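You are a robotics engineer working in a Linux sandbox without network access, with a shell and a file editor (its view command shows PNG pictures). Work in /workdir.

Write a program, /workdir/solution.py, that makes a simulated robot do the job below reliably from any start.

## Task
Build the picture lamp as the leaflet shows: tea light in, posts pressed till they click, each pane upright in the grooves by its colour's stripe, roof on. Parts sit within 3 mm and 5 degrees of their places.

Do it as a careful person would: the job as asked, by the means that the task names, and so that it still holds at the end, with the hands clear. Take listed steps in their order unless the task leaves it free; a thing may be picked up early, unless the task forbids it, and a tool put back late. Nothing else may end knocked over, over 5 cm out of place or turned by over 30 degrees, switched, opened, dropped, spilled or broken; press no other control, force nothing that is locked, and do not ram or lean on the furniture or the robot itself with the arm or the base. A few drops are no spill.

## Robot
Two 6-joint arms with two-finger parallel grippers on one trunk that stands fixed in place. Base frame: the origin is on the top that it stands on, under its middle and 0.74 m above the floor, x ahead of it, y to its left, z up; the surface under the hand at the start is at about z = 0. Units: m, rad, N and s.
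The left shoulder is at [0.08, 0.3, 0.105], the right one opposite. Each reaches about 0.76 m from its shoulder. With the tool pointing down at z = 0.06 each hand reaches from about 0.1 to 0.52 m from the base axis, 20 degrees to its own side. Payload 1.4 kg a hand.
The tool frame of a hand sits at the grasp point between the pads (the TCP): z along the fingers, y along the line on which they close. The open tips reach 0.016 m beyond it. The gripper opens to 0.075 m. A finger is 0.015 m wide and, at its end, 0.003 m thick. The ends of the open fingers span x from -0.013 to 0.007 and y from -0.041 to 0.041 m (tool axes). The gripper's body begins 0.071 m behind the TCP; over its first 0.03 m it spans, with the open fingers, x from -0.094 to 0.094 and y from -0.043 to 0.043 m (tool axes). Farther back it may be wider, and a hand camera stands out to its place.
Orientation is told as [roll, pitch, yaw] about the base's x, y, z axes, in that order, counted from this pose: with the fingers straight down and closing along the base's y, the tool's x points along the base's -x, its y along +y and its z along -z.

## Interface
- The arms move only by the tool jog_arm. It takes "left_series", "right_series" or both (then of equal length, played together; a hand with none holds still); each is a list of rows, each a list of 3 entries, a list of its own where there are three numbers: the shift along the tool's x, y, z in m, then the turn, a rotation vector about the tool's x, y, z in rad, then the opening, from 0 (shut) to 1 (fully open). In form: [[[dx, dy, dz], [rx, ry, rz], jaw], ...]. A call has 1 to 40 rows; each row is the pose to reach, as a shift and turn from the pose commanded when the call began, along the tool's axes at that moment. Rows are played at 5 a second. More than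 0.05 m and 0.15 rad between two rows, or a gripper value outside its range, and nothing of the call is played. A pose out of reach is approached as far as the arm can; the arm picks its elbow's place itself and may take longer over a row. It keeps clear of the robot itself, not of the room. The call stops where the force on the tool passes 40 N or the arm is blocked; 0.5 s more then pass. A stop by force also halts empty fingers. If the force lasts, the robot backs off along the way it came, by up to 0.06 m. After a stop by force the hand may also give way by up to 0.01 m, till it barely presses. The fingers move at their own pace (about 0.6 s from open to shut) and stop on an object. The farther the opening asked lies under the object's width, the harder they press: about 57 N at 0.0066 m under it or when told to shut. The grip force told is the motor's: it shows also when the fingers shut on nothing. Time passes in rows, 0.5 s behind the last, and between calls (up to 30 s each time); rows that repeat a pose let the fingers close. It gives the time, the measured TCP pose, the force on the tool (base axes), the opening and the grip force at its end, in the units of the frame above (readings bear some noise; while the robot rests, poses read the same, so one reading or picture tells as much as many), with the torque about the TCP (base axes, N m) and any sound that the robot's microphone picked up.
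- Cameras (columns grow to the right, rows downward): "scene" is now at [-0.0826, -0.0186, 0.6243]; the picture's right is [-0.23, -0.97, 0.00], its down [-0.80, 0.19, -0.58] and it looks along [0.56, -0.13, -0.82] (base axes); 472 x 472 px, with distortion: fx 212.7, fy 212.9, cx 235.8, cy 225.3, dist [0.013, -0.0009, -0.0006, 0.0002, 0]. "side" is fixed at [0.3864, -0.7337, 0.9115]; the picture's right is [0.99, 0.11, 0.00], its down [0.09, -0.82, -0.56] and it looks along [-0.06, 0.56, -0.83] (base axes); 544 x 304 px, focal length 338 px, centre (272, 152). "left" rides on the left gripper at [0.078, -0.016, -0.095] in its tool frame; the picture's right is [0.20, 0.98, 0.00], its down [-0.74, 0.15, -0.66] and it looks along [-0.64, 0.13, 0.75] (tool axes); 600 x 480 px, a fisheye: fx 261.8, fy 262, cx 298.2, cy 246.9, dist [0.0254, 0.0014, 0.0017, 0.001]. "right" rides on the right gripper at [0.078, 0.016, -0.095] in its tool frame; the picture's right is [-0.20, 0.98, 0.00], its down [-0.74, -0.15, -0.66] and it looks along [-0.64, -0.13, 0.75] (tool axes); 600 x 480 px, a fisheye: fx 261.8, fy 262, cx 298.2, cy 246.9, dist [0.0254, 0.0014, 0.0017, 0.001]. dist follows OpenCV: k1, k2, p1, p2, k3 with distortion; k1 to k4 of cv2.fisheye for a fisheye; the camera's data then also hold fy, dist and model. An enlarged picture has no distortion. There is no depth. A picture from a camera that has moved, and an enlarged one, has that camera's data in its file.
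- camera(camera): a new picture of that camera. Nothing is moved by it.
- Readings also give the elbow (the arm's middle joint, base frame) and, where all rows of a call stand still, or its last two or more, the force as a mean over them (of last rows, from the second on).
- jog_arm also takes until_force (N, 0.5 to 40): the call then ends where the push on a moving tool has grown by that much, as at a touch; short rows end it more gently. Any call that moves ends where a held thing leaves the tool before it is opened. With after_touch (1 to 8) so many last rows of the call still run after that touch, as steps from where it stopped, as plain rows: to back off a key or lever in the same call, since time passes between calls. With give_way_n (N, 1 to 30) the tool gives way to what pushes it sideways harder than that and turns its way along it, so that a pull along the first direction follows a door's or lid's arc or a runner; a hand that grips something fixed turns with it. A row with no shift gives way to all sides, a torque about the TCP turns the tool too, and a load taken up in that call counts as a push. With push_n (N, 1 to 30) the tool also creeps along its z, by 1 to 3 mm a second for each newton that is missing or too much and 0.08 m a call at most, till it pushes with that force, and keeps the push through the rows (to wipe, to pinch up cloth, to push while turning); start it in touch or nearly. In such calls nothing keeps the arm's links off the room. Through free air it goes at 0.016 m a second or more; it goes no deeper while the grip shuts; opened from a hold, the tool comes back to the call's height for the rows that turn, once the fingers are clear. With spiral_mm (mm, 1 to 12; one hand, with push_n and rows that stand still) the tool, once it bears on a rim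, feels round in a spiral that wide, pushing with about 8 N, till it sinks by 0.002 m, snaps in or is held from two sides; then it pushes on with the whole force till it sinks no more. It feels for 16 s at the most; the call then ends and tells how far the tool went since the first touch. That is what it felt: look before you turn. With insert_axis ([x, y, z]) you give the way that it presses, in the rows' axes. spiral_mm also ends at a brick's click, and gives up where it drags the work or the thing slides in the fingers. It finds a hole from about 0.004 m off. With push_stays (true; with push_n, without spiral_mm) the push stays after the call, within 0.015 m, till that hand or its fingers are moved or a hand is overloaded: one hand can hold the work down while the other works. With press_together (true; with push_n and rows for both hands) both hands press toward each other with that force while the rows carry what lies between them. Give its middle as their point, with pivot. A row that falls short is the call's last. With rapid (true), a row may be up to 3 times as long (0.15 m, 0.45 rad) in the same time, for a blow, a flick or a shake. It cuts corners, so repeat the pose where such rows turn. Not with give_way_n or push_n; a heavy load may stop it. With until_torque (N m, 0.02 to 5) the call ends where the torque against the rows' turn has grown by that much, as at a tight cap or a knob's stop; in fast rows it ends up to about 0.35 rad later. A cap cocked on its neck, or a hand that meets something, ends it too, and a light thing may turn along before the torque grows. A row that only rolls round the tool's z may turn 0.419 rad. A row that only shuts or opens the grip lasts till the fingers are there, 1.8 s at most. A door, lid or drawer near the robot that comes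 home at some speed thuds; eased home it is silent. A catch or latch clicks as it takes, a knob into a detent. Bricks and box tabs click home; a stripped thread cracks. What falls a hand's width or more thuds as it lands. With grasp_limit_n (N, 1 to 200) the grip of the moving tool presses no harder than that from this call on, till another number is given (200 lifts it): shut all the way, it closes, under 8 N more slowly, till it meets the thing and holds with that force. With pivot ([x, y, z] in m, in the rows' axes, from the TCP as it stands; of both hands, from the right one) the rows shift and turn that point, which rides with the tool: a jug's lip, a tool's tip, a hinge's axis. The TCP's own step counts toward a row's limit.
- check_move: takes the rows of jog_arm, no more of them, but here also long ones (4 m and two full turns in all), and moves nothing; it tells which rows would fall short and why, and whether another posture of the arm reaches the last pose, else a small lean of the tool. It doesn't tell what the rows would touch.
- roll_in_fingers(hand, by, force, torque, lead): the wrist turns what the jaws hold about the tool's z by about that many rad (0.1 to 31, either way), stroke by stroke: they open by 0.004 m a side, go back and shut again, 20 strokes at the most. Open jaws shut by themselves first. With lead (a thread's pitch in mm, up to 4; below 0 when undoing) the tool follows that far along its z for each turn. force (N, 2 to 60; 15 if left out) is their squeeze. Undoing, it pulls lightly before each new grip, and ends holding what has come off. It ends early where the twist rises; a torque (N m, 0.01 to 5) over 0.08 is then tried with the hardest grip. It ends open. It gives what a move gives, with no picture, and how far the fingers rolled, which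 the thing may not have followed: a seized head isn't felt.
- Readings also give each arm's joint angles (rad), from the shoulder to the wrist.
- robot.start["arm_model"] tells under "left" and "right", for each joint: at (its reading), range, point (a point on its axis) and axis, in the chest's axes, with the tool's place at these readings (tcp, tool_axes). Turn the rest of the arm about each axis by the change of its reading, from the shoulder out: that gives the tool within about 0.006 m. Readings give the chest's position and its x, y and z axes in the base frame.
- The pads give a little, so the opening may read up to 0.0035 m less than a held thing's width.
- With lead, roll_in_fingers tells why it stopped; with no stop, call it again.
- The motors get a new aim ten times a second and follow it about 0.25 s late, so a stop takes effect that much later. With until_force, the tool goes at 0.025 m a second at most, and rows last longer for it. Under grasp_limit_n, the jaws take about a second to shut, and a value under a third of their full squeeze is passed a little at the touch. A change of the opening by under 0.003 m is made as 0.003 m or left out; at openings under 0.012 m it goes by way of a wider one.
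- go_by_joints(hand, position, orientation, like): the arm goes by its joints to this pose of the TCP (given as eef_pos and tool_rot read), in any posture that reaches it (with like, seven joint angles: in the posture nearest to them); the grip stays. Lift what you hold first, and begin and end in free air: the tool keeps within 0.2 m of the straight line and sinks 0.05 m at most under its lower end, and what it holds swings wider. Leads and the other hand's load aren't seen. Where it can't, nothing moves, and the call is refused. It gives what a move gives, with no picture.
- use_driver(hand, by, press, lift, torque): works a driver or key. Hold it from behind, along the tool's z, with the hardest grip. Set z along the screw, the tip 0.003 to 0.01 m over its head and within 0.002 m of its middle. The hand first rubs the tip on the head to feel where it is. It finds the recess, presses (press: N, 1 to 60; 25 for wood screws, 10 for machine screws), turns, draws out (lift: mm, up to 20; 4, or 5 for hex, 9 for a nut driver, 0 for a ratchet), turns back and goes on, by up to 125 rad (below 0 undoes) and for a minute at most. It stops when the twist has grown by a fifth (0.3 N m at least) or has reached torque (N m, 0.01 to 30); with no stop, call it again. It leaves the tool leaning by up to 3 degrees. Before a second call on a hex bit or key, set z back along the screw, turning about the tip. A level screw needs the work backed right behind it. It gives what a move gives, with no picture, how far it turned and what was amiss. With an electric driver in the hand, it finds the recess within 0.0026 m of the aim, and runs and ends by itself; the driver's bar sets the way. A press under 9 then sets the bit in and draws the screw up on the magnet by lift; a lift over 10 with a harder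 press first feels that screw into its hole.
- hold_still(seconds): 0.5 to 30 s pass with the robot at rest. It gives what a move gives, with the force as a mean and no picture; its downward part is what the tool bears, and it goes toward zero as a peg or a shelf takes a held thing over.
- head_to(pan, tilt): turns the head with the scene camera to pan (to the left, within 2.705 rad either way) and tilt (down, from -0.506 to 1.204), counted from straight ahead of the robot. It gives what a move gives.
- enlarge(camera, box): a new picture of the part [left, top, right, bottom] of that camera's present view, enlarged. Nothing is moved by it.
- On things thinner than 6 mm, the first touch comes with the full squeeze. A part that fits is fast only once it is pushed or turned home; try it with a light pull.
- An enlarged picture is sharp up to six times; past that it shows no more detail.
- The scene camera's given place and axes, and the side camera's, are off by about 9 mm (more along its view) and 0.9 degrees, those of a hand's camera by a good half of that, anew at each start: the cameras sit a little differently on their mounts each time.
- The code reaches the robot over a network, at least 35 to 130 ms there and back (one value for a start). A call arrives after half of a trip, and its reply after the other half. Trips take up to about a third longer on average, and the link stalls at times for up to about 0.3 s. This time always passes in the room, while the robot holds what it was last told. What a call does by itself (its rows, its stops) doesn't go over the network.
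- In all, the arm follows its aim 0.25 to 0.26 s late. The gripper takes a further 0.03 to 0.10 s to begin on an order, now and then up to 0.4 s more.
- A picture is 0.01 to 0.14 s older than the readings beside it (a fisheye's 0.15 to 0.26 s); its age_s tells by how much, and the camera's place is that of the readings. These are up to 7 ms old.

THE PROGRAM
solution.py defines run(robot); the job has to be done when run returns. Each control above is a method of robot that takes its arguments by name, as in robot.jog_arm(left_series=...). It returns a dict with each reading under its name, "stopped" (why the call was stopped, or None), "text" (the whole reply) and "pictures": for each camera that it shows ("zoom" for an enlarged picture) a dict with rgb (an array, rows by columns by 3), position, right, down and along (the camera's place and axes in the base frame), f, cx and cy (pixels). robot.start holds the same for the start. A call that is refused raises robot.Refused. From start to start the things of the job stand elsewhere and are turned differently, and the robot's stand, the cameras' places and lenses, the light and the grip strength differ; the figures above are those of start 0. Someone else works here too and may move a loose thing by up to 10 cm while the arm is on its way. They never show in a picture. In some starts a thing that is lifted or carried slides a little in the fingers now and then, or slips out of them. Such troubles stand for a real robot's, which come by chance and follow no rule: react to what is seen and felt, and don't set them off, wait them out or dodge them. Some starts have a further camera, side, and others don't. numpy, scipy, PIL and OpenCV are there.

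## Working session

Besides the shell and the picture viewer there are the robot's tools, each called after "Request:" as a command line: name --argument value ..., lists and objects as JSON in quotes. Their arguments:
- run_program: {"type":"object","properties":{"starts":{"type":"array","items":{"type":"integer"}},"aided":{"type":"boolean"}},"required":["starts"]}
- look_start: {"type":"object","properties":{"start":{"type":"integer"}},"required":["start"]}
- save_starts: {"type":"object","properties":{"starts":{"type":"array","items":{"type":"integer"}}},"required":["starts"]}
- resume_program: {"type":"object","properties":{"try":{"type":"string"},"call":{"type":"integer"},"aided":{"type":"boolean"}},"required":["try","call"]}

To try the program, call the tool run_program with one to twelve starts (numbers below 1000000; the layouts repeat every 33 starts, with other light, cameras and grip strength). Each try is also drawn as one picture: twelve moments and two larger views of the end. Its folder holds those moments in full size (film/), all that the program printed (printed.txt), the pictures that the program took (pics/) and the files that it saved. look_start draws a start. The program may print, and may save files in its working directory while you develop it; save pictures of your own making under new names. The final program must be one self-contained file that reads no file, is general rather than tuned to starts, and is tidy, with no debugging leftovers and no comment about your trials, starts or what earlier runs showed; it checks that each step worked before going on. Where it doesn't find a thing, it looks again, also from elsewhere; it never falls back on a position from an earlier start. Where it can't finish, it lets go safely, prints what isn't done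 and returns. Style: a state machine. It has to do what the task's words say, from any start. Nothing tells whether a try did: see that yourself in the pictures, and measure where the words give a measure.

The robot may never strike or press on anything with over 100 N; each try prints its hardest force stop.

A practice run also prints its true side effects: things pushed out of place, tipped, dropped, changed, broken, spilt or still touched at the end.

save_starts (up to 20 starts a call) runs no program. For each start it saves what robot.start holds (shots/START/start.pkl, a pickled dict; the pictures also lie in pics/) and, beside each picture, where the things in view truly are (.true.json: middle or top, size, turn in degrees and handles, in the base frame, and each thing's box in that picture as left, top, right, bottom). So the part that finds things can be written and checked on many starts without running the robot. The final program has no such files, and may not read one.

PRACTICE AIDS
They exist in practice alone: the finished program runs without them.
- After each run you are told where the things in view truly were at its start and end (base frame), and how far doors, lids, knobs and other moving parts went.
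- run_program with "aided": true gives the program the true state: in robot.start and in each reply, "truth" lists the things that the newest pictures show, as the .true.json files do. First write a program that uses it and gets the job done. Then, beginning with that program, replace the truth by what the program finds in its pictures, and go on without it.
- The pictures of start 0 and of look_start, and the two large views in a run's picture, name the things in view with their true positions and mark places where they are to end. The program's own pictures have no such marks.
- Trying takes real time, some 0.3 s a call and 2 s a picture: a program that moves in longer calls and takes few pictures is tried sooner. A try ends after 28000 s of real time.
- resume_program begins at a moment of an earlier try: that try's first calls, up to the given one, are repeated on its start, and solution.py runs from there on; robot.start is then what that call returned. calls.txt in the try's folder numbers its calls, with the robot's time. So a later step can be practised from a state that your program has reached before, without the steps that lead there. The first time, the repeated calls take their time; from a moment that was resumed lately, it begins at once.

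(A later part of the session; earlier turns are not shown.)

```bash
cd /workdir && cat src/a_geometry.py src/g_arm.py; cat dev/build.py
```

```text
"""Builds the picture lamp: tea light, four posts, four panes, roof.

The head camera finds the parts. Each hand camera then measures them by fitting edge models, which also tells
how far the hand truly is from its readings. A planner picks the arm and the grasp; where the wrist's range
calls for it, the lamp is turned or a part is moved to a handier slot first. The part in the fingers is lined
up by sight, and the last millimetre is found by feel. The state machine is the class Job, at the end.
"""
import collections
import dataclasses
import functools
import itertools

import cv2
import numpy as np
from scipy.spatial.transform import Rotation

MM = 0.001
UP = np.array([0.0, 0.0, 1.0])
SIDES = ("left", "right")


# ---------------------------------------------------------------- poses

def rot(vector):
    return Rotation.from_rotvec(vector).as_matrix()


def rotvec(R):
    return Rotation.from_matrix(R).as_rotvec()


def rx(a):
    c, s = np.cos(a), np.sin(a)
    return np.array([[1, 0, 0], [0, c, -s], [0, s, c]])


def ry(a):
    c, s = np.cos(a), np.sin(a)
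    return np.array([[c, 0, s], [0, 1, 0], [-s, 0, c]])


def rz(a):
    c, s = np.cos(a), np.sin(a)
    return np.array([[c, -s, 0], [s, c, 0], [0, 0, 1]])


def pose(position=(0, 0, 0), R=None):
    T = np.eye(4)
    T[:3, 3] = position
    if R is not None:
        T[:3, :3] = R
    return T


def inv(T):
    return pose(-T[:3, :3].T @ T[:3, 3], T[:3, :3].T)


def apply(T, points):
    return np.asarray(points, float) @ T[:3, :3].T + T[:3, 3]


def shifted(T, shift):
    return pose(T[:3, 3] + shift, T[:3, :3])


def twist(x, centre):
    """The motion that turns by x[3:] about centre and then shifts by x[:3]."""
    R = rot(x[3:])
    return pose(centre - R @ centre + x[:3], R)


def gap(A, B):
    """Shift and rotation vector, in the outer axes, that take pose A to pose B."""
    return np.append(B[:3, 3] - A[:3, 3], rotvec(B[:3, :3] @ A[:3, :3].T))


def heading(T):
    return np.arctan2(T[1, 0] - T[0, 1], T[0, 0] + T[1, 1])


def levelled(T):
    """The pose of a thing that stands on the table, nearest to T."""
    return pose([T[0, 3], T[1, 3], 0.0], rz(heading(T)))


def lean_of(T):
    return np.arccos(np.clip(T[2, 2], -1, 1))


def norm(v):
    return np.linalg.norm(v, axis=-1)


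def unit(v):
    return v / (norm(v)[..., None] + 1e-12)


def corners(low, high):
    return np.array(list(itertools.product(*zip(low, high))), float)


# ---------------------------------------------------------------- kinematics
# Joints, the same for both arms: yaw, shoulder, elbow, wrist pitch, wrist lean, roll.

DOWN = np.diag([-1.0, 1.0, -1.0])
SHOULDER = {"left": np.array([0.06, 0.3, 0.105]), "right": np.array([0.06, -0.3, 0.105])}
SHOULDER_AHEAD, UPPER_ARM, FOREARM, FOREARM_BEND, WRIST = 0.02, 0.264, 0.25224, 0.2402, 0.0739
WRIST_TO_TCP = np.array([0.044, 0.0, 0.1663])
JOINT_LOW = np.array([-1.9, -1.0, 0.5, -1.536, -1.536, -2.059])
JOINT_HIGH = np.array([1.9, 2.0, 3.0, 1.536, 1.536, 2.059])


def slack(q):
    """How far the joint nearest to its end is from it."""
    return np.minimum(q - JOINT_LOW, JOINT_HIGH - q).min()


class Chain:
    """An arm's links, moved by the joint angles as they are read.

    offsets: how far the joints truly are from their readings; in the posture home they only turn the tool.
    """

    def __init__(self, side, offsets=np.zeros(6), home=None):
        self.side, self.offsets, self.foot = side, offsets, SHOULDER[side]
        if home is not None:
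            self.foot = self.foot + (self.forward(home - offsets) - self.forward(home))[:3, 3]

    def links(self, q):
        """Shoulder, elbow, the pose of the wrist's link and the pose of the tool."""
        q = q + self.offsets
        Z = rz(q[0])
        shoulder = self.foot + Z[:, 0] * SHOULDER_AHEAD
        elbow = shoulder + (Z @ ry(q[1]))[:, 2] * UPPER_ARM
        wrist = pose(elbow + (Z @ ry(q[1] + q[2] - FOREARM_BEND))[:, 2] * FOREARM, Z @ ry(q[1] + q[2] + q[3]))
        R = wrist[:3, :3] @ rx(q[4]) @ rz(q[5])
        return shoulder, elbow, wrist, pose(wrist[:3, 3] + wrist[:3, 2] * WRIST + R @ WRIST_TO_TCP, R)

    def forward(self, q):
        return self.links(q)[3]

    def joints(self, T):
        """The joint angles for a tool pose; beyond reach, those of the stretched arm."""
        hub = T[:3, 3] - T[:3, :3] @ WRIST_TO_TCP - self.foot
        yaw = np.arctan2(hub[1], hub[0])
        M = rz(-yaw) @ T[:3, :3]
        pitch = (np.arctan2(M[0, 2], M[2, 2]) + np.pi / 2) % (2 * np.pi) - np.pi / 2
        x = np.hypot(hub[0], hub[1]) - SHOULDER_AHEAD - WRIST * np.sin(pitch)
        z = hub[2] - WRIST * np.cos(pitch)
        cosine = np.clip((x * x + z * z - UPPER_ARM ** 2 - FOREARM ** 2) / (2 * UPPER_ARM * FOREARM), -1, 1)
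        bend = np.arccos(cosine)
        lift = np.arctan2(x, z) - np.arctan2(FOREARM * np.sin(bend), UPPER_ARM + FOREARM * cosine)
        elbow = bend + FOREARM_BEND
        return np.array([yaw, lift, elbow, pitch - lift - elbow,
                         np.arcsin(np.clip(-M[1, 2], -1, 1)), np.arctan2(M[1, 0], M[1, 1])]) - self.offsets

    def eased(self, T, margin=0.08):
        """The pose T, leant outward as far as the arm's reach and the wrist's pitch call for."""
        for _ in range(200):
            q = self.joints(T)
            if q[2] > JOINT_LOW[2] + margin and q[3] < JOINT_HIGH[3] - margin:
                break
            T = pose(T[:3, 3], rot(rz(q[0])[:, 1] * -0.005) @ T[:3, :3])
        return T


NOMINAL = {side: Chain(side) for side in SIDES}
# ---------------------------------------------------------------- the arms

STROKE = 0.075
STIFFNESS = np.array([200, 200, 170, 38, 25, 15])


class Setback(Exception):
    """A step did not work out."""


class Arm:
    """One arm. Poses here are true ones; errors holds how far the readings are off.

    errors: six joint offsets, then a shift and a turn of the tool that hold only near its present posture.
    load: the shape and pose of what it holds, in the tool's frame. grasped: the same, as it was taken up.
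    """

    def __init__(self, robot, side):
        self.robot, self.side, self.nominal, self.clicked = robot, side, NOMINAL[side], False
        self.note(robot.start)
        self.home = self.posture
        wide = robot.start["pictures"].get(side) or robot.camera(camera=side)["pictures"][side]
        self.lens, self.white = Lens(wide), table_colour(wide["rgb"])
        self.mount = self.given_mount = inv(self.reading) @ self.lens.T
        self.errors, self.jaw, self.command = np.zeros(12), STROKE, self.reading
        self.load, self.grasped, self.touched, self.finger_fit = None, None, False, 0.0

    def note(self, reply):
        turn = Rotation.from_euler("xyz", reply[f"{self.side}_tool_rot"]).as_matrix()
        self.reading = pose(reply[f"{self.side}_eef_pos"], turn @ DOWN)
        self.opening, self.force = reply[f"{self.side}_opening"], np.array(reply[f"{self.side}_force"])
        self.torque = np.array(reply[f"{self.side}_wrist_torque"])
        self.clicked |= any(sound in str(reply.get("heard")) for sound in ("snap", "click"))
        return reply

    def true_pose(self, reading, errors):
        T = Chain(self.side, errors[:6], self.home).forward(self.nominal.joints(reading))
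        return twist(errors[6:], T[:3, 3]) @ T

    @property
    def chain(self):
        return Chain(self.side, self.errors[:6], self.home)

    @property
    def tool(self):
        return self.true_pose(self.reading, self.errors)

    @property
    def aim(self):
        return self.true_pose(self.command, self.errors)

    @property
    def held(self):
        """The load as a body."""
        return self.load[0], self.tool @ self.load[1]

    @property
    def camera(self):
        return self.tool @ self.mount

    @property
    def posture(self):
        return self.nominal.joints(self.reading)

    def shift_load(self, shift):
        """Notes that the load is truly so far from where it was thought to be."""
        self.load = self.load[0], shifted(self.load[1], shift @ self.tool[:3, :3])

    def reading_at(self, T):
        chain = self.chain
        q = chain.joints(chain.eased(pose(T[:3, 3] - self.errors[6:9], rot(-self.errors[9:]) @ T[:3, :3]), 0.005))
        return self.nominal.forward(np.clip(q, JOINT_LOW + 0.005, JOINT_HIGH - 0.005))

    def fingers(self):
        return [(shape, pose([0, sign * self.opening / 2, 0])) for sign, shape in FINGERS.items()]

    def bodies(self, with_load=True):
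        """The hand and what it holds, in the tool's frame."""
        return self.fingers() + [(PALM, np.eye(4))] + ([self.load] if self.load and with_load else [])

    def balls(self):
        hand = hand_balls(self.side, round(max(self.jaw, self.opening) / MM))
        return hand if self.load is None else np.vstack([hand, load_balls(*self.load)])

    def play(self, poses, touching=False, **options):
        """Moves through the poses, one to a row, and gives the last reply.

        In free air, part of the distance by which the hand trails its last command is made up for.
        """
        self.touched |= touching
        if not touching:
            self.command = twist(0.6 * gap(self.command, self.reading), self.command[:3, 3]) @ self.command
        way = []
        for A, B in itertools.pairwise([self.command, *map(self.reading_at, poses)]):
            step = gap(A, B)
            count = int(max(norm(step[:3]) / 0.048, norm(step[3:]) / 0.145)) + 1
            way += [twist(step * (k + 1) / count, A[:3, 3]) @ A for k in range(count)]
        for first in range(0, len(way), 40):
            aims = way[first:first + 40]
            rows = [[D[:3, 3].tolist(), rotvec(D[:3, :3]).tolist(), float(self.jaw / STROKE)]
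                    for D in (inv(self.command) @ aim for aim in aims)]
            reply = self.note(self.robot.jog_arm(**{f"{self.side}_series": rows}, **options))
            if reply["stopped"] or any("out of reach" in key for key in reply):
                self.command = self.reading
                break
            self.command = aims[-1]
        return reply

    def follow(self, poses, speed=0.04, rest=2, **options):
        """Moves along closely spaced poses, by so many metres a row at most, starting and ending gently."""
        steps = [gap(A, B) for A, B in itertools.pairwise(poses)]
        way = np.cumsum([0] + [max(norm(step[:3]), norm(step[3:]) * 0.3, 1e-9) for step in steps])
        marks, stride = [0.0], 0.0
        while marks[-1] < way[-1]:
            stride = min(speed, stride + 0.012, max(0.55 * (way[-1] - marks[-1]), 0.004))
            marks.append(min(marks[-1] + stride, way[-1]))
        rows = []
        for at in np.interp(marks[1:], way, np.arange(len(way))):
            k = min(int(at), len(steps) - 1)
            rows.append(twist(steps[k] * (at - k), poses[k][:3, 3]) @ poses[k])
        return self.play(rows + rows[-1:] * rest, **options)

    def go(self, *poses, **options):
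        """Moves in straight lines through free air."""
        self.check(self.follow([self.tool, *poses], **options), poses[-1])

    def travel(self, goal, room):
        """Moves to some joint angles by a way that keeps clear of the room."""
        ways = (find_way(self.chain, self.posture, goal, room, self.balls(), margin) for margin in (0.035, 0.018, 0.01))
        way = next(filter(None, ways), None) if slack(goal) > -0.05 else None
        if way is None:
            raise Setback(f"there is no free way for the {self.side} arm")
        self.sweep(way)

    def sweep(self, way):
        """Moves through some joint angles."""
        angles = [a + (b - a) * t for a, b in itertools.pairwise(way)
                  for t in np.linspace(0, 1, int(norm(b - a) / 0.05) + 2)[1:]]
        self.go(*map(self.chain.forward, angles))

    def check(self, reply, goal):
        if reply["stopped"] or norm(self.tool[:3, 3] - goal[:3, 3]) > 0.015:
            raise Setback(f"the {self.side} arm fell short: {reply['stopped'] or 'out of reach'}")

    def press(self, poses):
        """Moves through the poses while touching something."""
        if self.play(poses, touching=True)["stopped"]:
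            raise Setback(f"the {self.side} hand has met too much resistance")

    def push(self, point, force, more):
        """Bends the soft joints so that the hand presses straight down at a point, by more than the present force."""
        down = np.append(-UP, np.cross(point - self.tool[:3, 3], -UP))
        wrench = down * more + 0.5 * (down * force + np.append(self.force, self.torque))
        forward, q = self.chain.forward, self.chain.joints(self.aim)
        J = np.stack([gap(forward(q), forward(q + step)) for step in np.eye(6) * 1e-6], 1) / 1e-6
        bend = J.T @ wrench / STIFFNESS
        return self.play([forward(q + bend * share) for share in (0.5, 1, 1)], touching=True)

    def pull(self, rise):
        """Lifts the load a little; tells whether it comes free. One that is fast is eased back."""
        start = self.tool
        self.follow([start, shifted(start, UP * rise)], 0.008, touching=True)
        if self.force[2] > -9:
            return True
        self.follow([self.aim, start], 0.004, touching=True)
        return False

    def set_jaw(self, opening, **options):
        self.jaw = opening
        return self.play([self.aim], touching=True, **options)

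    def picture(self, points=None):
        """A wide picture, or one enlarged round some points."""
        if points is None:
            data = self.robot.camera(camera=self.side)["pictures"][self.side]
        else:
            data = enlarged(self.robot, self.side, self.lens, apply(inv(self.camera), points))
        picture = Picture(data, self.white)
        self.reading = picture.T @ inv(self.given_mount)
        return picture

    def calibrate(self):
        """Finds the camera's true place on the hand from the sight of the open fingers."""
        spot = corners([-0.025, -0.052, -0.03], [0.015, 0.052, 0.024])
        picture = self.picture(apply(self.tool, spot))
        fingers, camera = self.fingers(), self.given_mount
        slides = grid(0.012, 0.001, camera[:3, :3], np.arange(-12, 13, 3) * MM)
        guess = slides[Pattern(fingers, camera[:3, 3], margin=1.2 * MM).scores(picture, camera, slides).argmax()]
        fit = Fit([picture], camera, moved(fingers, guess), [0.005] * 3 + [0.002] * 3, centre=camera[:3, 3])
        if fit.support > max(self.finger_fit, 0.5):
            self.mount, self.finger_fit = inv(fit.motion @ guess) @ camera, fit.support
import glob,sys
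src='\n\n'.join(open(f).read().rstrip()+'\n' for f in sorted(glob.glob('/workdir/src/*.py')))
open('/workdir/dev/lamp.py','w').write(src)
if len(sys.argv)>1:
    extra='' if sys.argv[1]=='final' else ''.join('\n\n'+open(f).read() for f in sys.argv[1:])
    open('/workdir/solution.py','w').write(src+extra)
```

```bash
cd /workdir && cat src/b_shapes.py src/c_parts.py; sed -n '1,147p;223,400p' src/d_vision.py
```

```text
# ---------------------------------------------------------------- colours

LIGHT, DARK, RED, GREEN, BLUE, YELLOW, WOOD, BROWN, BRASS, FLAME, PAINT = range(11)
PANE_COLOURS = {RED: "red", GREEN: "green", BLUE: "blue", YELLOW: "yellow"}
# Per material: the range of its brightness (the table's is 1), its tint as (R-G, G-B) / (R+G+B),
# the range of that tint's strength, and how far a tint may stray.
MATERIALS = {
    LIGHT: ((0.55, 1.6), (0.0, 0.0), (0, 1), 0.022),
    DARK: ((0.0, 0.42), (0.0, -0.005), (0, 1), 0.03),
    RED: ((0.12, 0.7), (0.40, 0.0), (0.55, 1.3), 0.04),
    GREEN: ((0.12, 0.65), (-0.2, 0.17), (0.45, 1.4), 0.04),
    BLUE: ((0.15, 0.75), (-0.1, -0.23), (0.5, 1.4), 0.04),
    YELLOW: ((0.3, 1.0), (0.07, 0.29), (0.65, 1.25), 0.028),
    WOOD: ((0.42, 1.0), (0.06, 0.09), (0.75, 1.4), 0.018),
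    BROWN: ((0.06, 0.5), (0.125, 0.07), (0.5, 1.4), 0.025),
    BRASS: ((0.08, 0.6), (0.11, 0.27), (0.65, 1.3), 0.035),
    FLAME: ((0.55, 1.2), (0.12, 0.18), (0.7, 1.35), 0.022),
}
LEVELS, BRIGHTEST = 64, 1.6


def colour_table():
    """For each colour, how likely each material is to show it; PAINT is any of the panes' colours."""
    steps = ((np.arange(LEVELS, dtype=np.float32) + 0.5) / LEVELS) ** 2 * BRIGHTEST
    r, g, b = (c.ravel() for c in np.meshgrid(steps, steps, steps, indexing="ij"))
    level = (r + g + b) / 3
    tint = np.stack([r - g, g - b], 1) / (3 * level + 0.06)[:, None]
    table = np.zeros((len(level), len(MATERIALS)), np.float32)
    for material, (levels, middle, strengths, spread) in MATERIALS.items():
        middle = np.array(middle)
        strength = np.clip(tint @ middle / (middle @ middle + 1e-9), *strengths)
        stray = norm(tint - strength[:, None] * middle) / (spread + 0.002 / (level + 0.03))
        shade = (level - np.clip(level, *levels)) / 0.05
        table[:, material] = np.exp(-0.5 * (stray ** 2 + shade ** 2))
    table /= 0.05 + table.sum(1, keepdims=True)
    return np.column_stack([table, table[:, list(PANE_COLOURS)].sum(1)])


COLOUR_TABLE = colour_table()


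def colour_index(rgb):
    steps = np.minimum(np.sqrt(np.maximum(rgb, 0) / BRIGHTEST) * LEVELS, LEVELS - 1).astype(np.int32)
    return (steps[..., 0] * LEVELS + steps[..., 1]) * LEVELS + steps[..., 2]


# ---------------------------------------------------------------- shapes

def oblong(x0, x1, y0, y1, z):
    return np.array([[x0, y0, z], [x1, y0, z], [x1, y1, z], [x0, y1, z]]) * MM


def square(half, z):
    return oblong(-half, half, -half, half, z)


def circle(radius, z, count=36):
    a = np.arange(count) * 2 * np.pi / count
    return np.stack([radius * np.cos(a), radius * np.sin(a), np.full(count, z)], 1) * MM


QUARTERS = [rz(k * np.pi / 2) for k in range(4)]
SMOOTH, CREASE, OUTLINE = range(3)


class Shape:
    """A rigid part made of convex solids, with points sampled along its edges and over its faces."""

    def __init__(self, pitch):
        self.pitch = pitch * MM
        self.solids, self.edge_rows, self.face_rows, self.vertices = [], [], [], []

    def edge(self, a, b, n1, n2, outward, material, kind):
        count = max(1, round(norm(b - a) / self.pitch))
        for t in (np.arange(count) + 0.5) / count:
            self.edge_rows.append([*(a + (b - a) * t), *unit(b - a), *n1, *n2, *unit(outward), material, kind])

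    def face(self, loop, normal, material):
        """Spreads points over a convex polygon, as many as its area calls for."""
        middle, rng = loop.mean(0), np.random.default_rng(len(self.face_rows))
        for a, b in zip(loop, np.roll(loop, -1, 0)):
            area = norm(np.cross(a - middle, b - middle)) / 2
            for _ in range(int(area / (2.5 * self.pitch) ** 2 + rng.random())):
                weights = rng.dirichlet([1.3, 1, 1])
                self.face_rows.append([*(weights @ [middle, a, b]), *normal, material])

    def solid(self, lower, upper, material, sides=CREASE, rims=CREASE):
        """A convex solid between two loops that run anticlockwise about the way from lower to upper."""
        count = len(lower)
        walls = [np.array([lower[i], lower[(i + 1) % count], upper[(i + 1) % count], upper[i]])
                 for i in range(count)]
        loops = walls + [lower[::-1], upper]
        normals = [unit(np.cross(loop, np.roll(loop, -1, 0)).sum(0)) for loop in loops]
        self.solids.append((np.array([[*n, -n @ loop.mean(0)] for n, loop in zip(normals, loops)]), material))
        self.vertices += [*lower, *upper]
        for loop, normal in zip(loops, normals):
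            self.face(loop, normal, material)
        for wall, n, before in zip(walls, normals, np.roll(normals[:count], 1, 0)):
            self.edge(wall[0], wall[3], n, before, n + before, material, sides)
            self.edge(wall[0], wall[1], n, normals[-2], n + normals[-2], material, rims)
            self.edge(wall[3], wall[2], n, normals[-1], n + normals[-1], material, rims)

    def screen(self, lower, upper, material):
        """A hollow into which one cannot see: it hides what lies in it, and shows nothing itself."""
        edges, faces = len(self.edge_rows), len(self.face_rows)
        self.solid(lower, upper, material)
        del self.edge_rows[edges:], self.face_rows[faces:]

    def mark(self, loop, material, kind=OUTLINE, inside=True):
        """A flat loop, seen from the side on which it runs anticlockwise, with the material inside or outside."""
        normal = unit(np.cross(loop, np.roll(loop, -1, 0)).sum(0))
        for a, b in zip(loop, np.roll(loop, -1, 0)):
            self.edge(a, b, normal, normal, np.cross(b - a, normal) * (1 if inside else -1), material, kind)

    def done(self, blocks=None):
        """Drops the points that are buried in the part itself, and packs the rest into arrays.

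        blocks: the boxes that fill the part's room, each as half length, half width, foot and top.
        """
        edges, faces = np.array(self.edge_rows), np.array(self.face_rows)
        for planes, material in self.solids:
            def buried(points):
                return (points @ planes[:, :3].T + planes[:, 3]).max(1) < 0.05 * MM
            edges = edges[~(buried(edges[:, :3] + edges[:, 12:15] * 0.15 * MM) & (edges[:, 15] == material)
                            & (norm(edges[:, 6:9] - edges[:, 9:12]) > 0))]
            faces = faces[~buried(faces[:, :3] + faces[:, 3:6] * 0.15 * MM)]
        self.edges, self.faces = edges, faces
        self.planes = np.vstack([planes for planes, _ in self.solids])
        self.materials = np.array([material for _, material in self.solids])
        self.first_plane = np.cumsum([0] + [len(planes) for planes, _ in self.solids[:-1]])
        self.low, self.high = np.min(self.vertices, 0), np.max(self.vertices, 0)
        self.box = corners(self.low, self.high)
        spans = [np.array([[-x, -y, foot], [x, y, top]]) * MM for x, y, foot, top in blocks or ()]
        self.blocks = [(pose((low + high) / 2), (high - low) / 2) for low, high in spans or [(self.low, self.high)]]
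        return self

    def hides(self, points, eye, material=None):
        """Which points this part, or its solids of one material, hides from the eye; all in the part's frame."""
        reach = norm(self.high - self.low) / 2
        middle, rays = (self.low + self.high) / 2, eye - points
        along = np.clip(((middle - points) * rays).sum(1) / (rays ** 2).sum(1), 0, 1)
        near = norm(points + rays * along[:, None] - middle) < reach
        hidden = np.zeros(len(points), bool)
        if near.any():
            start = points[near] @ self.planes[:, :3].T + self.planes[:, 3]
            rate = rays[near] @ self.planes[:, :3].T + 1e-12
            cross = -start / rate
            enter = np.maximum.reduceat(np.where(rate < 0, cross, 0), self.first_plane, 1)
            leave = np.minimum.reduceat(np.where(rate > 0, cross, 1), self.first_plane, 1)
            counted = (self.materials == material) | (material is None)
            hidden[near] = ((np.maximum(enter, 0) < np.minimum(leave, 1)) & counted).any(1)
        return hidden
# ---------------------------------------------------------------- the parts (measures in mm)

DECK, RING_TOP, SOCKET = 19.0, 25.0, 48.0
POST_LENGTH, PEG, POST_HALF = 110.0, 10.0, 8.0
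PANE_HALF, PANE_THICK, PANE_HEIGHT = 43.5, 3.0, 98.0
LIGHT_RADIUS, LIGHT_HEIGHT = 19.0, 18.4
ROOF_HEIGHT, KNOB_RADIUS, SKIRT, SKIRT_HALF, ROOF_SEAT = 55.2, 10.6, 13.0, 57.0, 9.0
POST_SLOTS, PANE_SLOTS, SLOT_FLOOR = (-67.5, -22.5, 22.5, 67.5), (-63.0, -21.0, 21.0, 63.0), 5.0
# Sections of a finger along the tool's z: z, its span in x, its inner and outer face.
FINGER = np.array([(-48, -61.4, 7.5, 3.1, 23), (-11.3, -28.3, 7.4, 0.8, 7.6), (2.1, -16.2, 7.2, 0, 5.4),
                   (16, -3.7, 7.3, 0, 2.8)])


def base_shape(colours):
    """The base, with stripes of these colours on its sides +x, +y, -x and -y."""
    shape = Shape(3)
    shape.screen(circle(19.8, DECK, 12), circle(19.8, RING_TOP, 12), DARK)
    shape.solid(square(70, 3), square(70, DECK), DARK)
    for R, colour in zip(QUARTERS, colours):
        shape.solid(oblong(56, 67.1, -33.1, 33.1, DECK) @ R.T, oblong(56, 67.1, -33.1, 33.1, DECK + 0.6) @ R.T,
                    colour, SMOOTH, SMOOTH)
        shape.pitch = 1.2 * MM
        shape.mark((square(5.4, DECK) + [SOCKET * MM, SOCKET * MM, 0]) @ R.T, DARK, CREASE)
        shape.pitch = 3 * MM
    shape.mark(circle(24.1, RING_TOP), BRASS, CREASE)
    shape.mark(circle(19.8, RING_TOP), BRASS, CREASE, inside=False)
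    return shape.done([(70, 70, 0, DECK)])


def post_shape():
    shape = Shape(1.2)
    neck = POST_LENGTH - 4
    shape.solid(square(3, 0), square(5, 2), BROWN, SMOOTH, SMOOTH)
    shape.solid(square(5, 2), square(5, PEG), BROWN, rims=SMOOTH)
    shape.pitch = 2 * MM
    shape.solid(square(4, PEG), square(4, POST_LENGTH), BROWN, SMOOTH, SMOOTH)
    for R in QUARTERS:
        foot, shoulder = (oblong(2.1, POST_HALF, 2.1, POST_HALF, z) @ R.T for z in (PEG, neck))
        shape.solid(foot, shoulder, BROWN)
        shape.solid(shoulder, oblong(3.4, 6.9, 3.4, 6.9, POST_LENGTH) @ R.T, BROWN)
    return shape.done()


def pane_shape(colour):
    """A pane is mostly seen edge-on, where its short edges tell the most; so these get many points."""
    shape = Shape(2.5)
    w, t = PANE_HALF, PANE_THICK / 2
    shape.solid(oblong(-w, w, -t, t, 0), oblong(-w, w, -t, t, PANE_HEIGHT), colour, SMOOTH, SMOOTH)
    shape.face_rows = [row for row in shape.face_rows if abs(row[0]) > 33 * MM or abs(row[2] - 47 * MM) > 39 * MM]
    shape.edge_rows += [[row[0], y * MM, *row[2:]] for row in shape.edge_rows if abs(row[4]) > 0.9
                        for y in np.linspace(-0.8, 0.8, 14)]
    for R in QUARTERS[::2]:
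        window = np.array([[-32.6, -t, 8.8], [32.6, -t, 8.8], [32.6, -t, 85.2], [-32.6, -t, 85.2]]) * MM
        shape.mark(window @ R.T, colour, inside=False)
    return shape.done()


def light_shape():
    shape = Shape(1.5)
    shape.solid(circle(LIGHT_RADIUS - 1.5, 0), circle(LIGHT_RADIUS, 1.5), LIGHT, SMOOTH, SMOOTH)
    shape.solid(circle(LIGHT_RADIUS, 1.5), circle(LIGHT_RADIUS, LIGHT_HEIGHT), LIGHT, SMOOTH)
    for (r0, z0), (r1, z1) in itertools.pairwise([(2.6, LIGHT_HEIGHT), (4.4, 24.2), (0.9, 36)]):
        shape.solid(circle(r0, z0, 12), circle(r1, z1, 12), FLAME, SMOOTH, SMOOTH)
    return shape.done([(15, 15, 0, LIGHT_HEIGHT), (4, 4, 0, 36)])


def roof_shape():
    shape = Shape(3)
    shape.solid(square(62, 0), square(66, SKIRT), BROWN, SMOOTH, SMOOTH)
    shape.solid(square(66, SKIRT), square(66, 16), BROWN, SMOOTH, SMOOTH)
    shape.solid(square(66, 16), square(10, 36.3), BROWN, rims=SMOOTH)
    shape.pitch = 1.5 * MM
    shape.solid(circle(KNOB_RADIUS, 39.6, 24), circle(KNOB_RADIUS, ROOF_HEIGHT, 24), BRASS, SMOOTH, SMOOTH)
    return shape.done([(66, 66, 0, 18), (48, 48, 0, 24), (30, 30, 0, 30), (9, 9, 0, ROOF_HEIGHT)])


def block_shape(half_x, half_y, height, slots=()):
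    shape = Shape(3.5)
    shape.solid(*(oblong(-half_x, half_x, -half_y, half_y, z) for z in (0, height)), WOOD)
    shape.pitch = 6 * MM
    for slot in slots:
        shape.mark(oblong(*slot, height), WOOD, inside=False)
    return shape.done()


def leaflet_shape():
    """The leaning card, known by the brown square printed on it; the wall stands behind it."""
    shape = Shape(3)
    shape.solid(oblong(-51, 51, -25, -24, 15.7), oblong(-51, 51, 24.4, 25.4, 105), BROWN, SMOOTH, SMOOTH)
    shape.done()
    shape.blocks = [(pose([-0.126, 0.044, 0.131], rx(-0.506)), np.array([0.22, 0.012, 0.16])),
                    (pose([-0.126, 0.42, 0.5]), np.array([0.6, 0.2, 1.0]))]
    return shape


def finger_shape(sign):
    """One finger in the tool frame, with the jaws shut; sign tells on which side of y it lies."""
    shape = Shape(2)
    loops = [oblong(x0, x1, *sorted((sign * inner, sign * outer)), z) for z, x0, x1, inner, outer in FINGER]
    for lower, upper in itertools.pairwise(loops):
        shape.solid(lower, upper, DARK, SMOOTH, SMOOTH)
    shape.edge_rows = [row for row in shape.edge_rows if abs(row[5]) > 0.3 or row[2] > 15.9 * MM]
    return shape.done()


def palm_shape():
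    shape = Shape(20)
    shape.solid(oblong(-94, 8, -48, 48, -85), oblong(-94, 8, -48, 48, -58), DARK)
    return shape.done()


POST, TEA_LIGHT, ROOF, LEAFLET, PALM = post_shape(), light_shape(), roof_shape(), leaflet_shape(), palm_shape()
PANES = {colour: pane_shape(colour) for colour in (*PANE_COLOURS, PAINT)}
POST_HOLDER = block_shape(94.8, 29.8, 29.8, [(x - 8.65, x + 8.65, -8.65, 8.65) for x in POST_SLOTS])
PANE_HOLDER = block_shape(54.9, 79.9, 23.9, [(-44.3, 44.3, y - 2, y + 2) for y in PANE_SLOTS])
FINGERS = {sign: finger_shape(sign) for sign in (-1, 1)}
# ---------------------------------------------------------------- pictures
# A "body" is a pair: a shape and its pose.

class Lens:
    """A camera's projection and its place as the readings give it."""

    def __init__(self, data):
        U, _, V = np.linalg.svd(np.array([data["right"], data["down"], data["along"]], float).T)
        self.T = pose(data["position"], U @ V)
        self.focal = np.array([data["f"], data.get("fy") or data["f"]])
        self.centre = np.array([data["cx"], data["cy"]]) - 0.5
        self.size = np.array(data["rgb"].shape[1::-1])
        self.model, self.dist = data.get("model"), data.get("dist")

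    def pixels(self, points):
        """Where points, given in the camera's axes, fall in the picture."""
        k, xy = self.dist, points[..., :2]
        if self.model == "fisheye":
            radius = norm(xy) + 1e-12
            a = np.arctan2(radius, points[..., 2])
            xy = xy * (a * (1 + k[0] * a ** 2 + k[1] * a ** 4 + k[2] * a ** 6 + k[3] * a ** 8) / radius)[..., None]
        else:
            xy = xy / np.maximum(points[..., 2:], 1e-3)
            if k is not None:
                r2 = np.minimum((xy ** 2).sum(-1, keepdims=True), 4)
                xy = xy * (1 + k[0] * r2 + k[1] * r2 ** 2)
        return xy * self.focal + self.centre

    def contains(self, uv, border=2):
        inside = ((uv >= border) & (uv <= self.size - 1 - border)).all(-1)
        return inside & (norm(uv - self.centre) < 0.48 * self.size[0]) if self.model == "fisheye" else inside


def table_colour(rgb):
    """The colour of the grey table, which fills most of a wide picture."""
    pixels = cv2.blur(rgb, (5, 5))[::4, ::4].reshape(-1, 3).astype(np.float32) + 1
    level = pixels.mean(1)
    pixels = pixels[(np.ptp(pixels, axis=1) < 0.25 * level) & (level > 0.55 * np.percentile(level, 90))]
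    return np.median(pixels / pixels.mean(1, keepdims=True), 0) * np.percentile(pixels.mean(1), 60)


class Picture(Lens):
    """A picture with its colours measured against the table's."""

    def __init__(self, data, white):
        super().__init__(data)
        self.rgb = cv2.GaussianBlur(data["rgb"].astype(np.float32), (0, 0), 0.7) / white.astype(np.float32)
        self.index = colour_index(cv2.GaussianBlur(self.rgb, (0, 0), 0.7))

    def likeness(self, points, materials):
        """How well the pixels at points (camera axes) match the materials, and which are in the picture."""
        uv = self.pixels(points)
        inside = self.contains(uv, 0)
        u, v = np.moveaxis(np.where(inside[..., None], uv + 0.5, 0).astype(np.int32), -1, 0)
        return COLOUR_TABLE[self.index[v, u], materials], inside


def moved(bodies, motion):
    return [(shape, motion @ T) for shape, T in bodies]


def hidden(points, eye, bodies, material=None):
    points = points + unit(eye - points) * 0.6 * MM
    result = np.zeros(len(points), bool)
    for shape, T in bodies:
        back = inv(T)
        result[~result] = shape.hides(apply(back, points[~result]), apply(back, eye), material)
    return result


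class Edges:
    """The edge points of some bodies that can be seen from an eye."""

    def __init__(self, bodies, eye, screens=()):
        rows = []
        for shape, T in bodies:
            e = shape.edges
            view = apply(inv(T), eye) - e[:, :3]
            first, second = (e[:, 6:9] * view).sum(1) > 0, (e[:, 9:12] * view).sum(1) > 0
            outline = (first != second) | (first & (e[:, 16] == OUTLINE))
            keep = outline | (first & second & (e[:, 16] == CREASE))
            e, R = e[keep], T[:3, :3]
            rows.append(np.column_stack([apply(T, e[:, :3]), e[:, 3:6] @ R.T, e[:, 12:15] @ R.T, e[:, 15],
                                         outline[keep]]))
        rows = np.vstack(rows)
        across = unit(np.cross(rows[:, 3:6], eye - rows[:, :3]))
        across *= np.sign((across * rows[:, 6:9]).sum(1))[:, None]
        keep = ~hidden(rows[:, :3] + across * 0.1 * MM, eye, bodies)
        for side in (-1, 1):
            keep[keep] = ~hidden((rows[:, :3] + side * across * 0.8 * MM)[keep], eye, screens)
        rows, self.across = rows[keep], across[keep]
        self.points, self.along = rows[:, :3], rows[:, 3:6]
        self.material, self.outline = rows[:, 9].astype(int), rows[:, 10] > 0


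def face_points(bodies, eye, screens=()):
    """The points on the bodies' faces that can be seen from an eye, and their materials."""
    points, materials = [], []
    for shape, T in bodies:
        f = shape.faces
        f = f[(unit(apply(inv(T), eye) - f[:, :3]) * f[:, 3:6]).sum(1) > 0.15]
        points.append(apply(T, f[:, :3]))
        materials.append(f[:, 6].astype(int))
    points, materials = np.vstack(points), np.concatenate(materials)
    keep = ~hidden(points, eye, [*bodies, *screens])
    return points[keep], materials[keep]


class Sighting:
    """Where some edge points are found in a picture, sought within reach metres across their edges."""

    def __init__(self, picture, to_camera, edges, reach):
        uv, along, across = (picture.pixels(apply(to_camera, edges.points + step * 0.1 * MM))
                             for step in (0, edges.along, edges.across))
        self.picture, self.inside = picture, picture.contains(uv, 4)
        self.scale = np.median(norm(across - uv)[self.inside]) / (0.1 * MM) if self.inside.any() else 1.0
        self.reach = np.clip(np.ceil(reach * self.scale), 2, 32)
        along = unit(along - uv)
        self.normal = np.stack([along[:, 1], -along[:, 0]], 1)
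        self.normal *= np.sign((self.normal * (across - uv)).sum(1))[:, None]
        steps = np.arange(-self.reach - 2.5, self.reach + 2.6, 0.5)
        line = (uv[:, None] + self.normal[:, None] * steps[:, None]).astype(np.float32)
        profile = sum(cv2.remap(picture.rgb, line + np.float32(along[:, None] * aside), None, cv2.INTER_LINEAR,
                                borderMode=cv2.BORDER_REPLICATE) for aside in (-1.5, 0, 1.5)) / 3
        like = COLOUR_TABLE[colour_index(profile), edges.material[:, None]]
        contrast = norm(profile[:, 7:-3] - profile[:, 3:-7])
        strength = contrast / (0.25 + profile[:, 5:-5].mean(2))
        inner, outer, steps = like[:, :-10], like[:, 10:], steps[5:-5]
        fitting = np.where(edges.outline[:, None], (inner + 0.03) * (1.25 - outer), np.maximum(inner, outer) + 0.03)
        peak = np.zeros_like(contrast, bool)
        peak[:, 1:-1] = (contrast[:, 1:-1] >= contrast[:, :-2]) & (contrast[:, 1:-1] > contrast[:, 2:])
        nearness = np.exp(-0.7 * (steps / self.reach) ** 2)
        score = peak * (strength > 0.04) * np.minimum(strength, 0.5) * fitting * nearness
        row, best = np.arange(len(uv)), np.clip(score.argmax(1), 1, len(steps) - 2)
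        a, b, c = (contrast[row, best + k] for k in (-1, 0, 1))
        offset = steps[best] + np.clip(0.25 * (a - c) / np.minimum(a - 2 * b + c, -1e-9), -0.25, 0.25)
        self.uv, self.found = uv + self.normal * offset[:, None], self.inside & (score[row, best] > 0.005)
        self.blur = max(0.45, 0.1 * MM * self.scale)

    def misses(self, points):
        """How many pixels the points, given in the camera's axes, lie off the edges that were found."""
        return ((self.picture.pixels(points) - self.uv) * self.normal).sum(1) * self.inside


COARSE, FINE = (10, 6, 4, 2.5, 1.5, 1), (4, 2.5, 1.5, 1, 0.6, 0.4)


        points = self.points.astype(np.float32) @ motions[:, :3, :3].transpose(0, 2, 1) + motions[:, None, :3, 3]
        like, inside = picture.likeness(points, self.material)
        return np.where(inside, np.where(self.weight > 0, like, 1 - like), 0.4) @ np.abs(self.weight)


def grid(radius, step, axes=np.eye(3), levels=(0,)):
    """Shifts that fill a disc, or a stack of discs, as motions."""
    ticks = np.arange(-round(radius / step), round(radius / step) + 1) * step
    shifts = np.array(list(itertools.product(ticks, ticks, levels)))
    shifts = shifts[norm(shifts[:, :2]) <= radius + step / 2]
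    motions = np.tile(np.eye(4), (len(shifts), 1, 1))
    motions[:, :3, 3] = shifts @ axes.T
    return motions


def sweep(picture, camera, bodies, centre, radius, step, turns=(0,), screens=(), levels=(0,)):
    """Slides and turns bodies over the table; gives the motion that fits the picture best, and its score."""
    slides, best = grid(radius, step, levels=levels), (np.eye(4), -1)
    for turn in turns:
        swivel = twist(np.array([0, 0, 0, 0, 0, turn]), centre)
        pattern = Pattern([(shape, swivel @ T) for shape, T in bodies], camera[:3, 3], screens, max(step, 2.5 * MM))
        scores = pattern.scores(picture, camera, slides) - 0.01 * (norm(slides[:, :3, 3]) / radius) ** 2
        if scores.max() > best[1]:
            best = slides[scores.argmax()] @ swivel, scores.max()
    return best


# The ways in which a part may slip: how far sideways, how far up, and by what angles about the pads' axis.
SLIDES, SWINGS = np.arange(-24, 7, 1.5) * MM, np.linspace(-0.42, 0.42, 71)
SWUNG, SLID = ([0], [0], SWINGS), ([0], SLIDES, [0])
SLID_AND_SWUNG, ASTRAY = ([0], SLIDES, SWINGS), (np.arange(-9, 10, 3) * MM, SLIDES, SWINGS)


def fit_held(pictures, camera, tool, shape, seat, screens, touched):
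    """How a part sits in the fingers, as a merit and a pose in the tool's frame, from how it sat before.

    One camera tells little of a part's distance, so the simplest account of the pictures is taken: a part
    that has touched something tends to swing between the pads, one that hangs free to slide down. A swing
    can be told only where the part's foot is in view.
    """
    middle, hinge = tool[:3, 3], tool[:3, 1]
    aside = unit(np.cross(hinge, (tool @ seat)[:3, 2]))
    axes = np.column_stack([aside, hinge, np.cross(aside, hinge)])

    def fitted(start, slide, swing):
        fit = Fit(pictures, camera, [(shape, start)], [1e-6, 0.001, slide + 1e-6, 0.012, swing + 1e-5, 0.012],
                  screens, (2.5, 1.5, 1, 0.6, 0.4), axes, middle)
        return fit.match * (fit.count > 40), fit.motion @ start

    def best_of(ranges, count):
        slips = np.array(list(itertools.product(*ranges)))
        motions = np.tile([twist(np.append(np.zeros(3), hinge * swing), middle) for swing in ranges[2]],
                          (len(ranges[0]) * len(ranges[1]), 1, 1))
        motions[:, :3, 3] += slips[:, :2] @ axes[:, ::2].T
        scores = np.mean([pattern.scores(picture, camera, motions) for picture in pictures], 0)
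        order, fits = np.argsort(norm(slips * [2, 1, 0.1]) - scores), []
        for _ in range(count):
            fits.append(fitted(motions[order[0]] @ still, 0.002 * any(ranges[1]), 0.02 * any(ranges[2])))
            order = order[norm((slips[order] - slips[order[0]]) / [0.004, 0.004, 0.05]) > 1]
        return max(fits, key=lambda fit: fit[0])

    still = fitted(tool @ seat, 0, 0)[1]
    merit, T = fitted(still, 0, 0.003)
    pattern, bar = Pattern([(shape, still)], camera[:3, 3], screens, 1.2 * MM, 700), merit
    points = Edges([(shape, still)], camera[:3, 3]).points
    foot = points[apply(inv(still), points)[:, 2] < 15 * MM]
    foot_seen = hidden(foot, camera[:3, 3], screens).sum() < len(foot) * (0.7 if touched else 0.25)
    for ranges, count, good, toll in ((SLID, 2, 1, 0.04 if touched else -0.01), (SWUNG, 2, 0.85, 0.03),
                                      (SLID_AND_SWUNG, 3, 0.9, 0.07), (ASTRAY, 4, 0.6, 0.1)):
        if merit < good and len(pattern.points) and (foot_seen or ranges is SLID):
            better, slipped = best_of(ranges, count)
            sunk = (middle - apply(slipped @ inv(still), middle))[2] > 1.5 * MM
            toll = toll if sunk else max(toll, 0.04)
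            if better - toll > bar:
                merit, T, bar = better, slipped, better - toll
    return merit, inv(tool) @ T


def enlarged(robot, camera, lens, points):
    """An enlarged picture that holds the points, given in the camera's axes, as far as they are in view."""
    uv = np.clip(lens.pixels(points), 0, lens.size - 1)
    side = np.clip(np.ptp(uv, axis=0).max(), 60, lens.size.min() - 2)
    low = np.clip((uv.min(0) + uv.max(0) - side) / 2, 0, lens.size - 1 - side)
    return robot.enlarge(camera=camera, box=[int(v) for v in (*low, *(low + side))])["pictures"]["zoom"]
```

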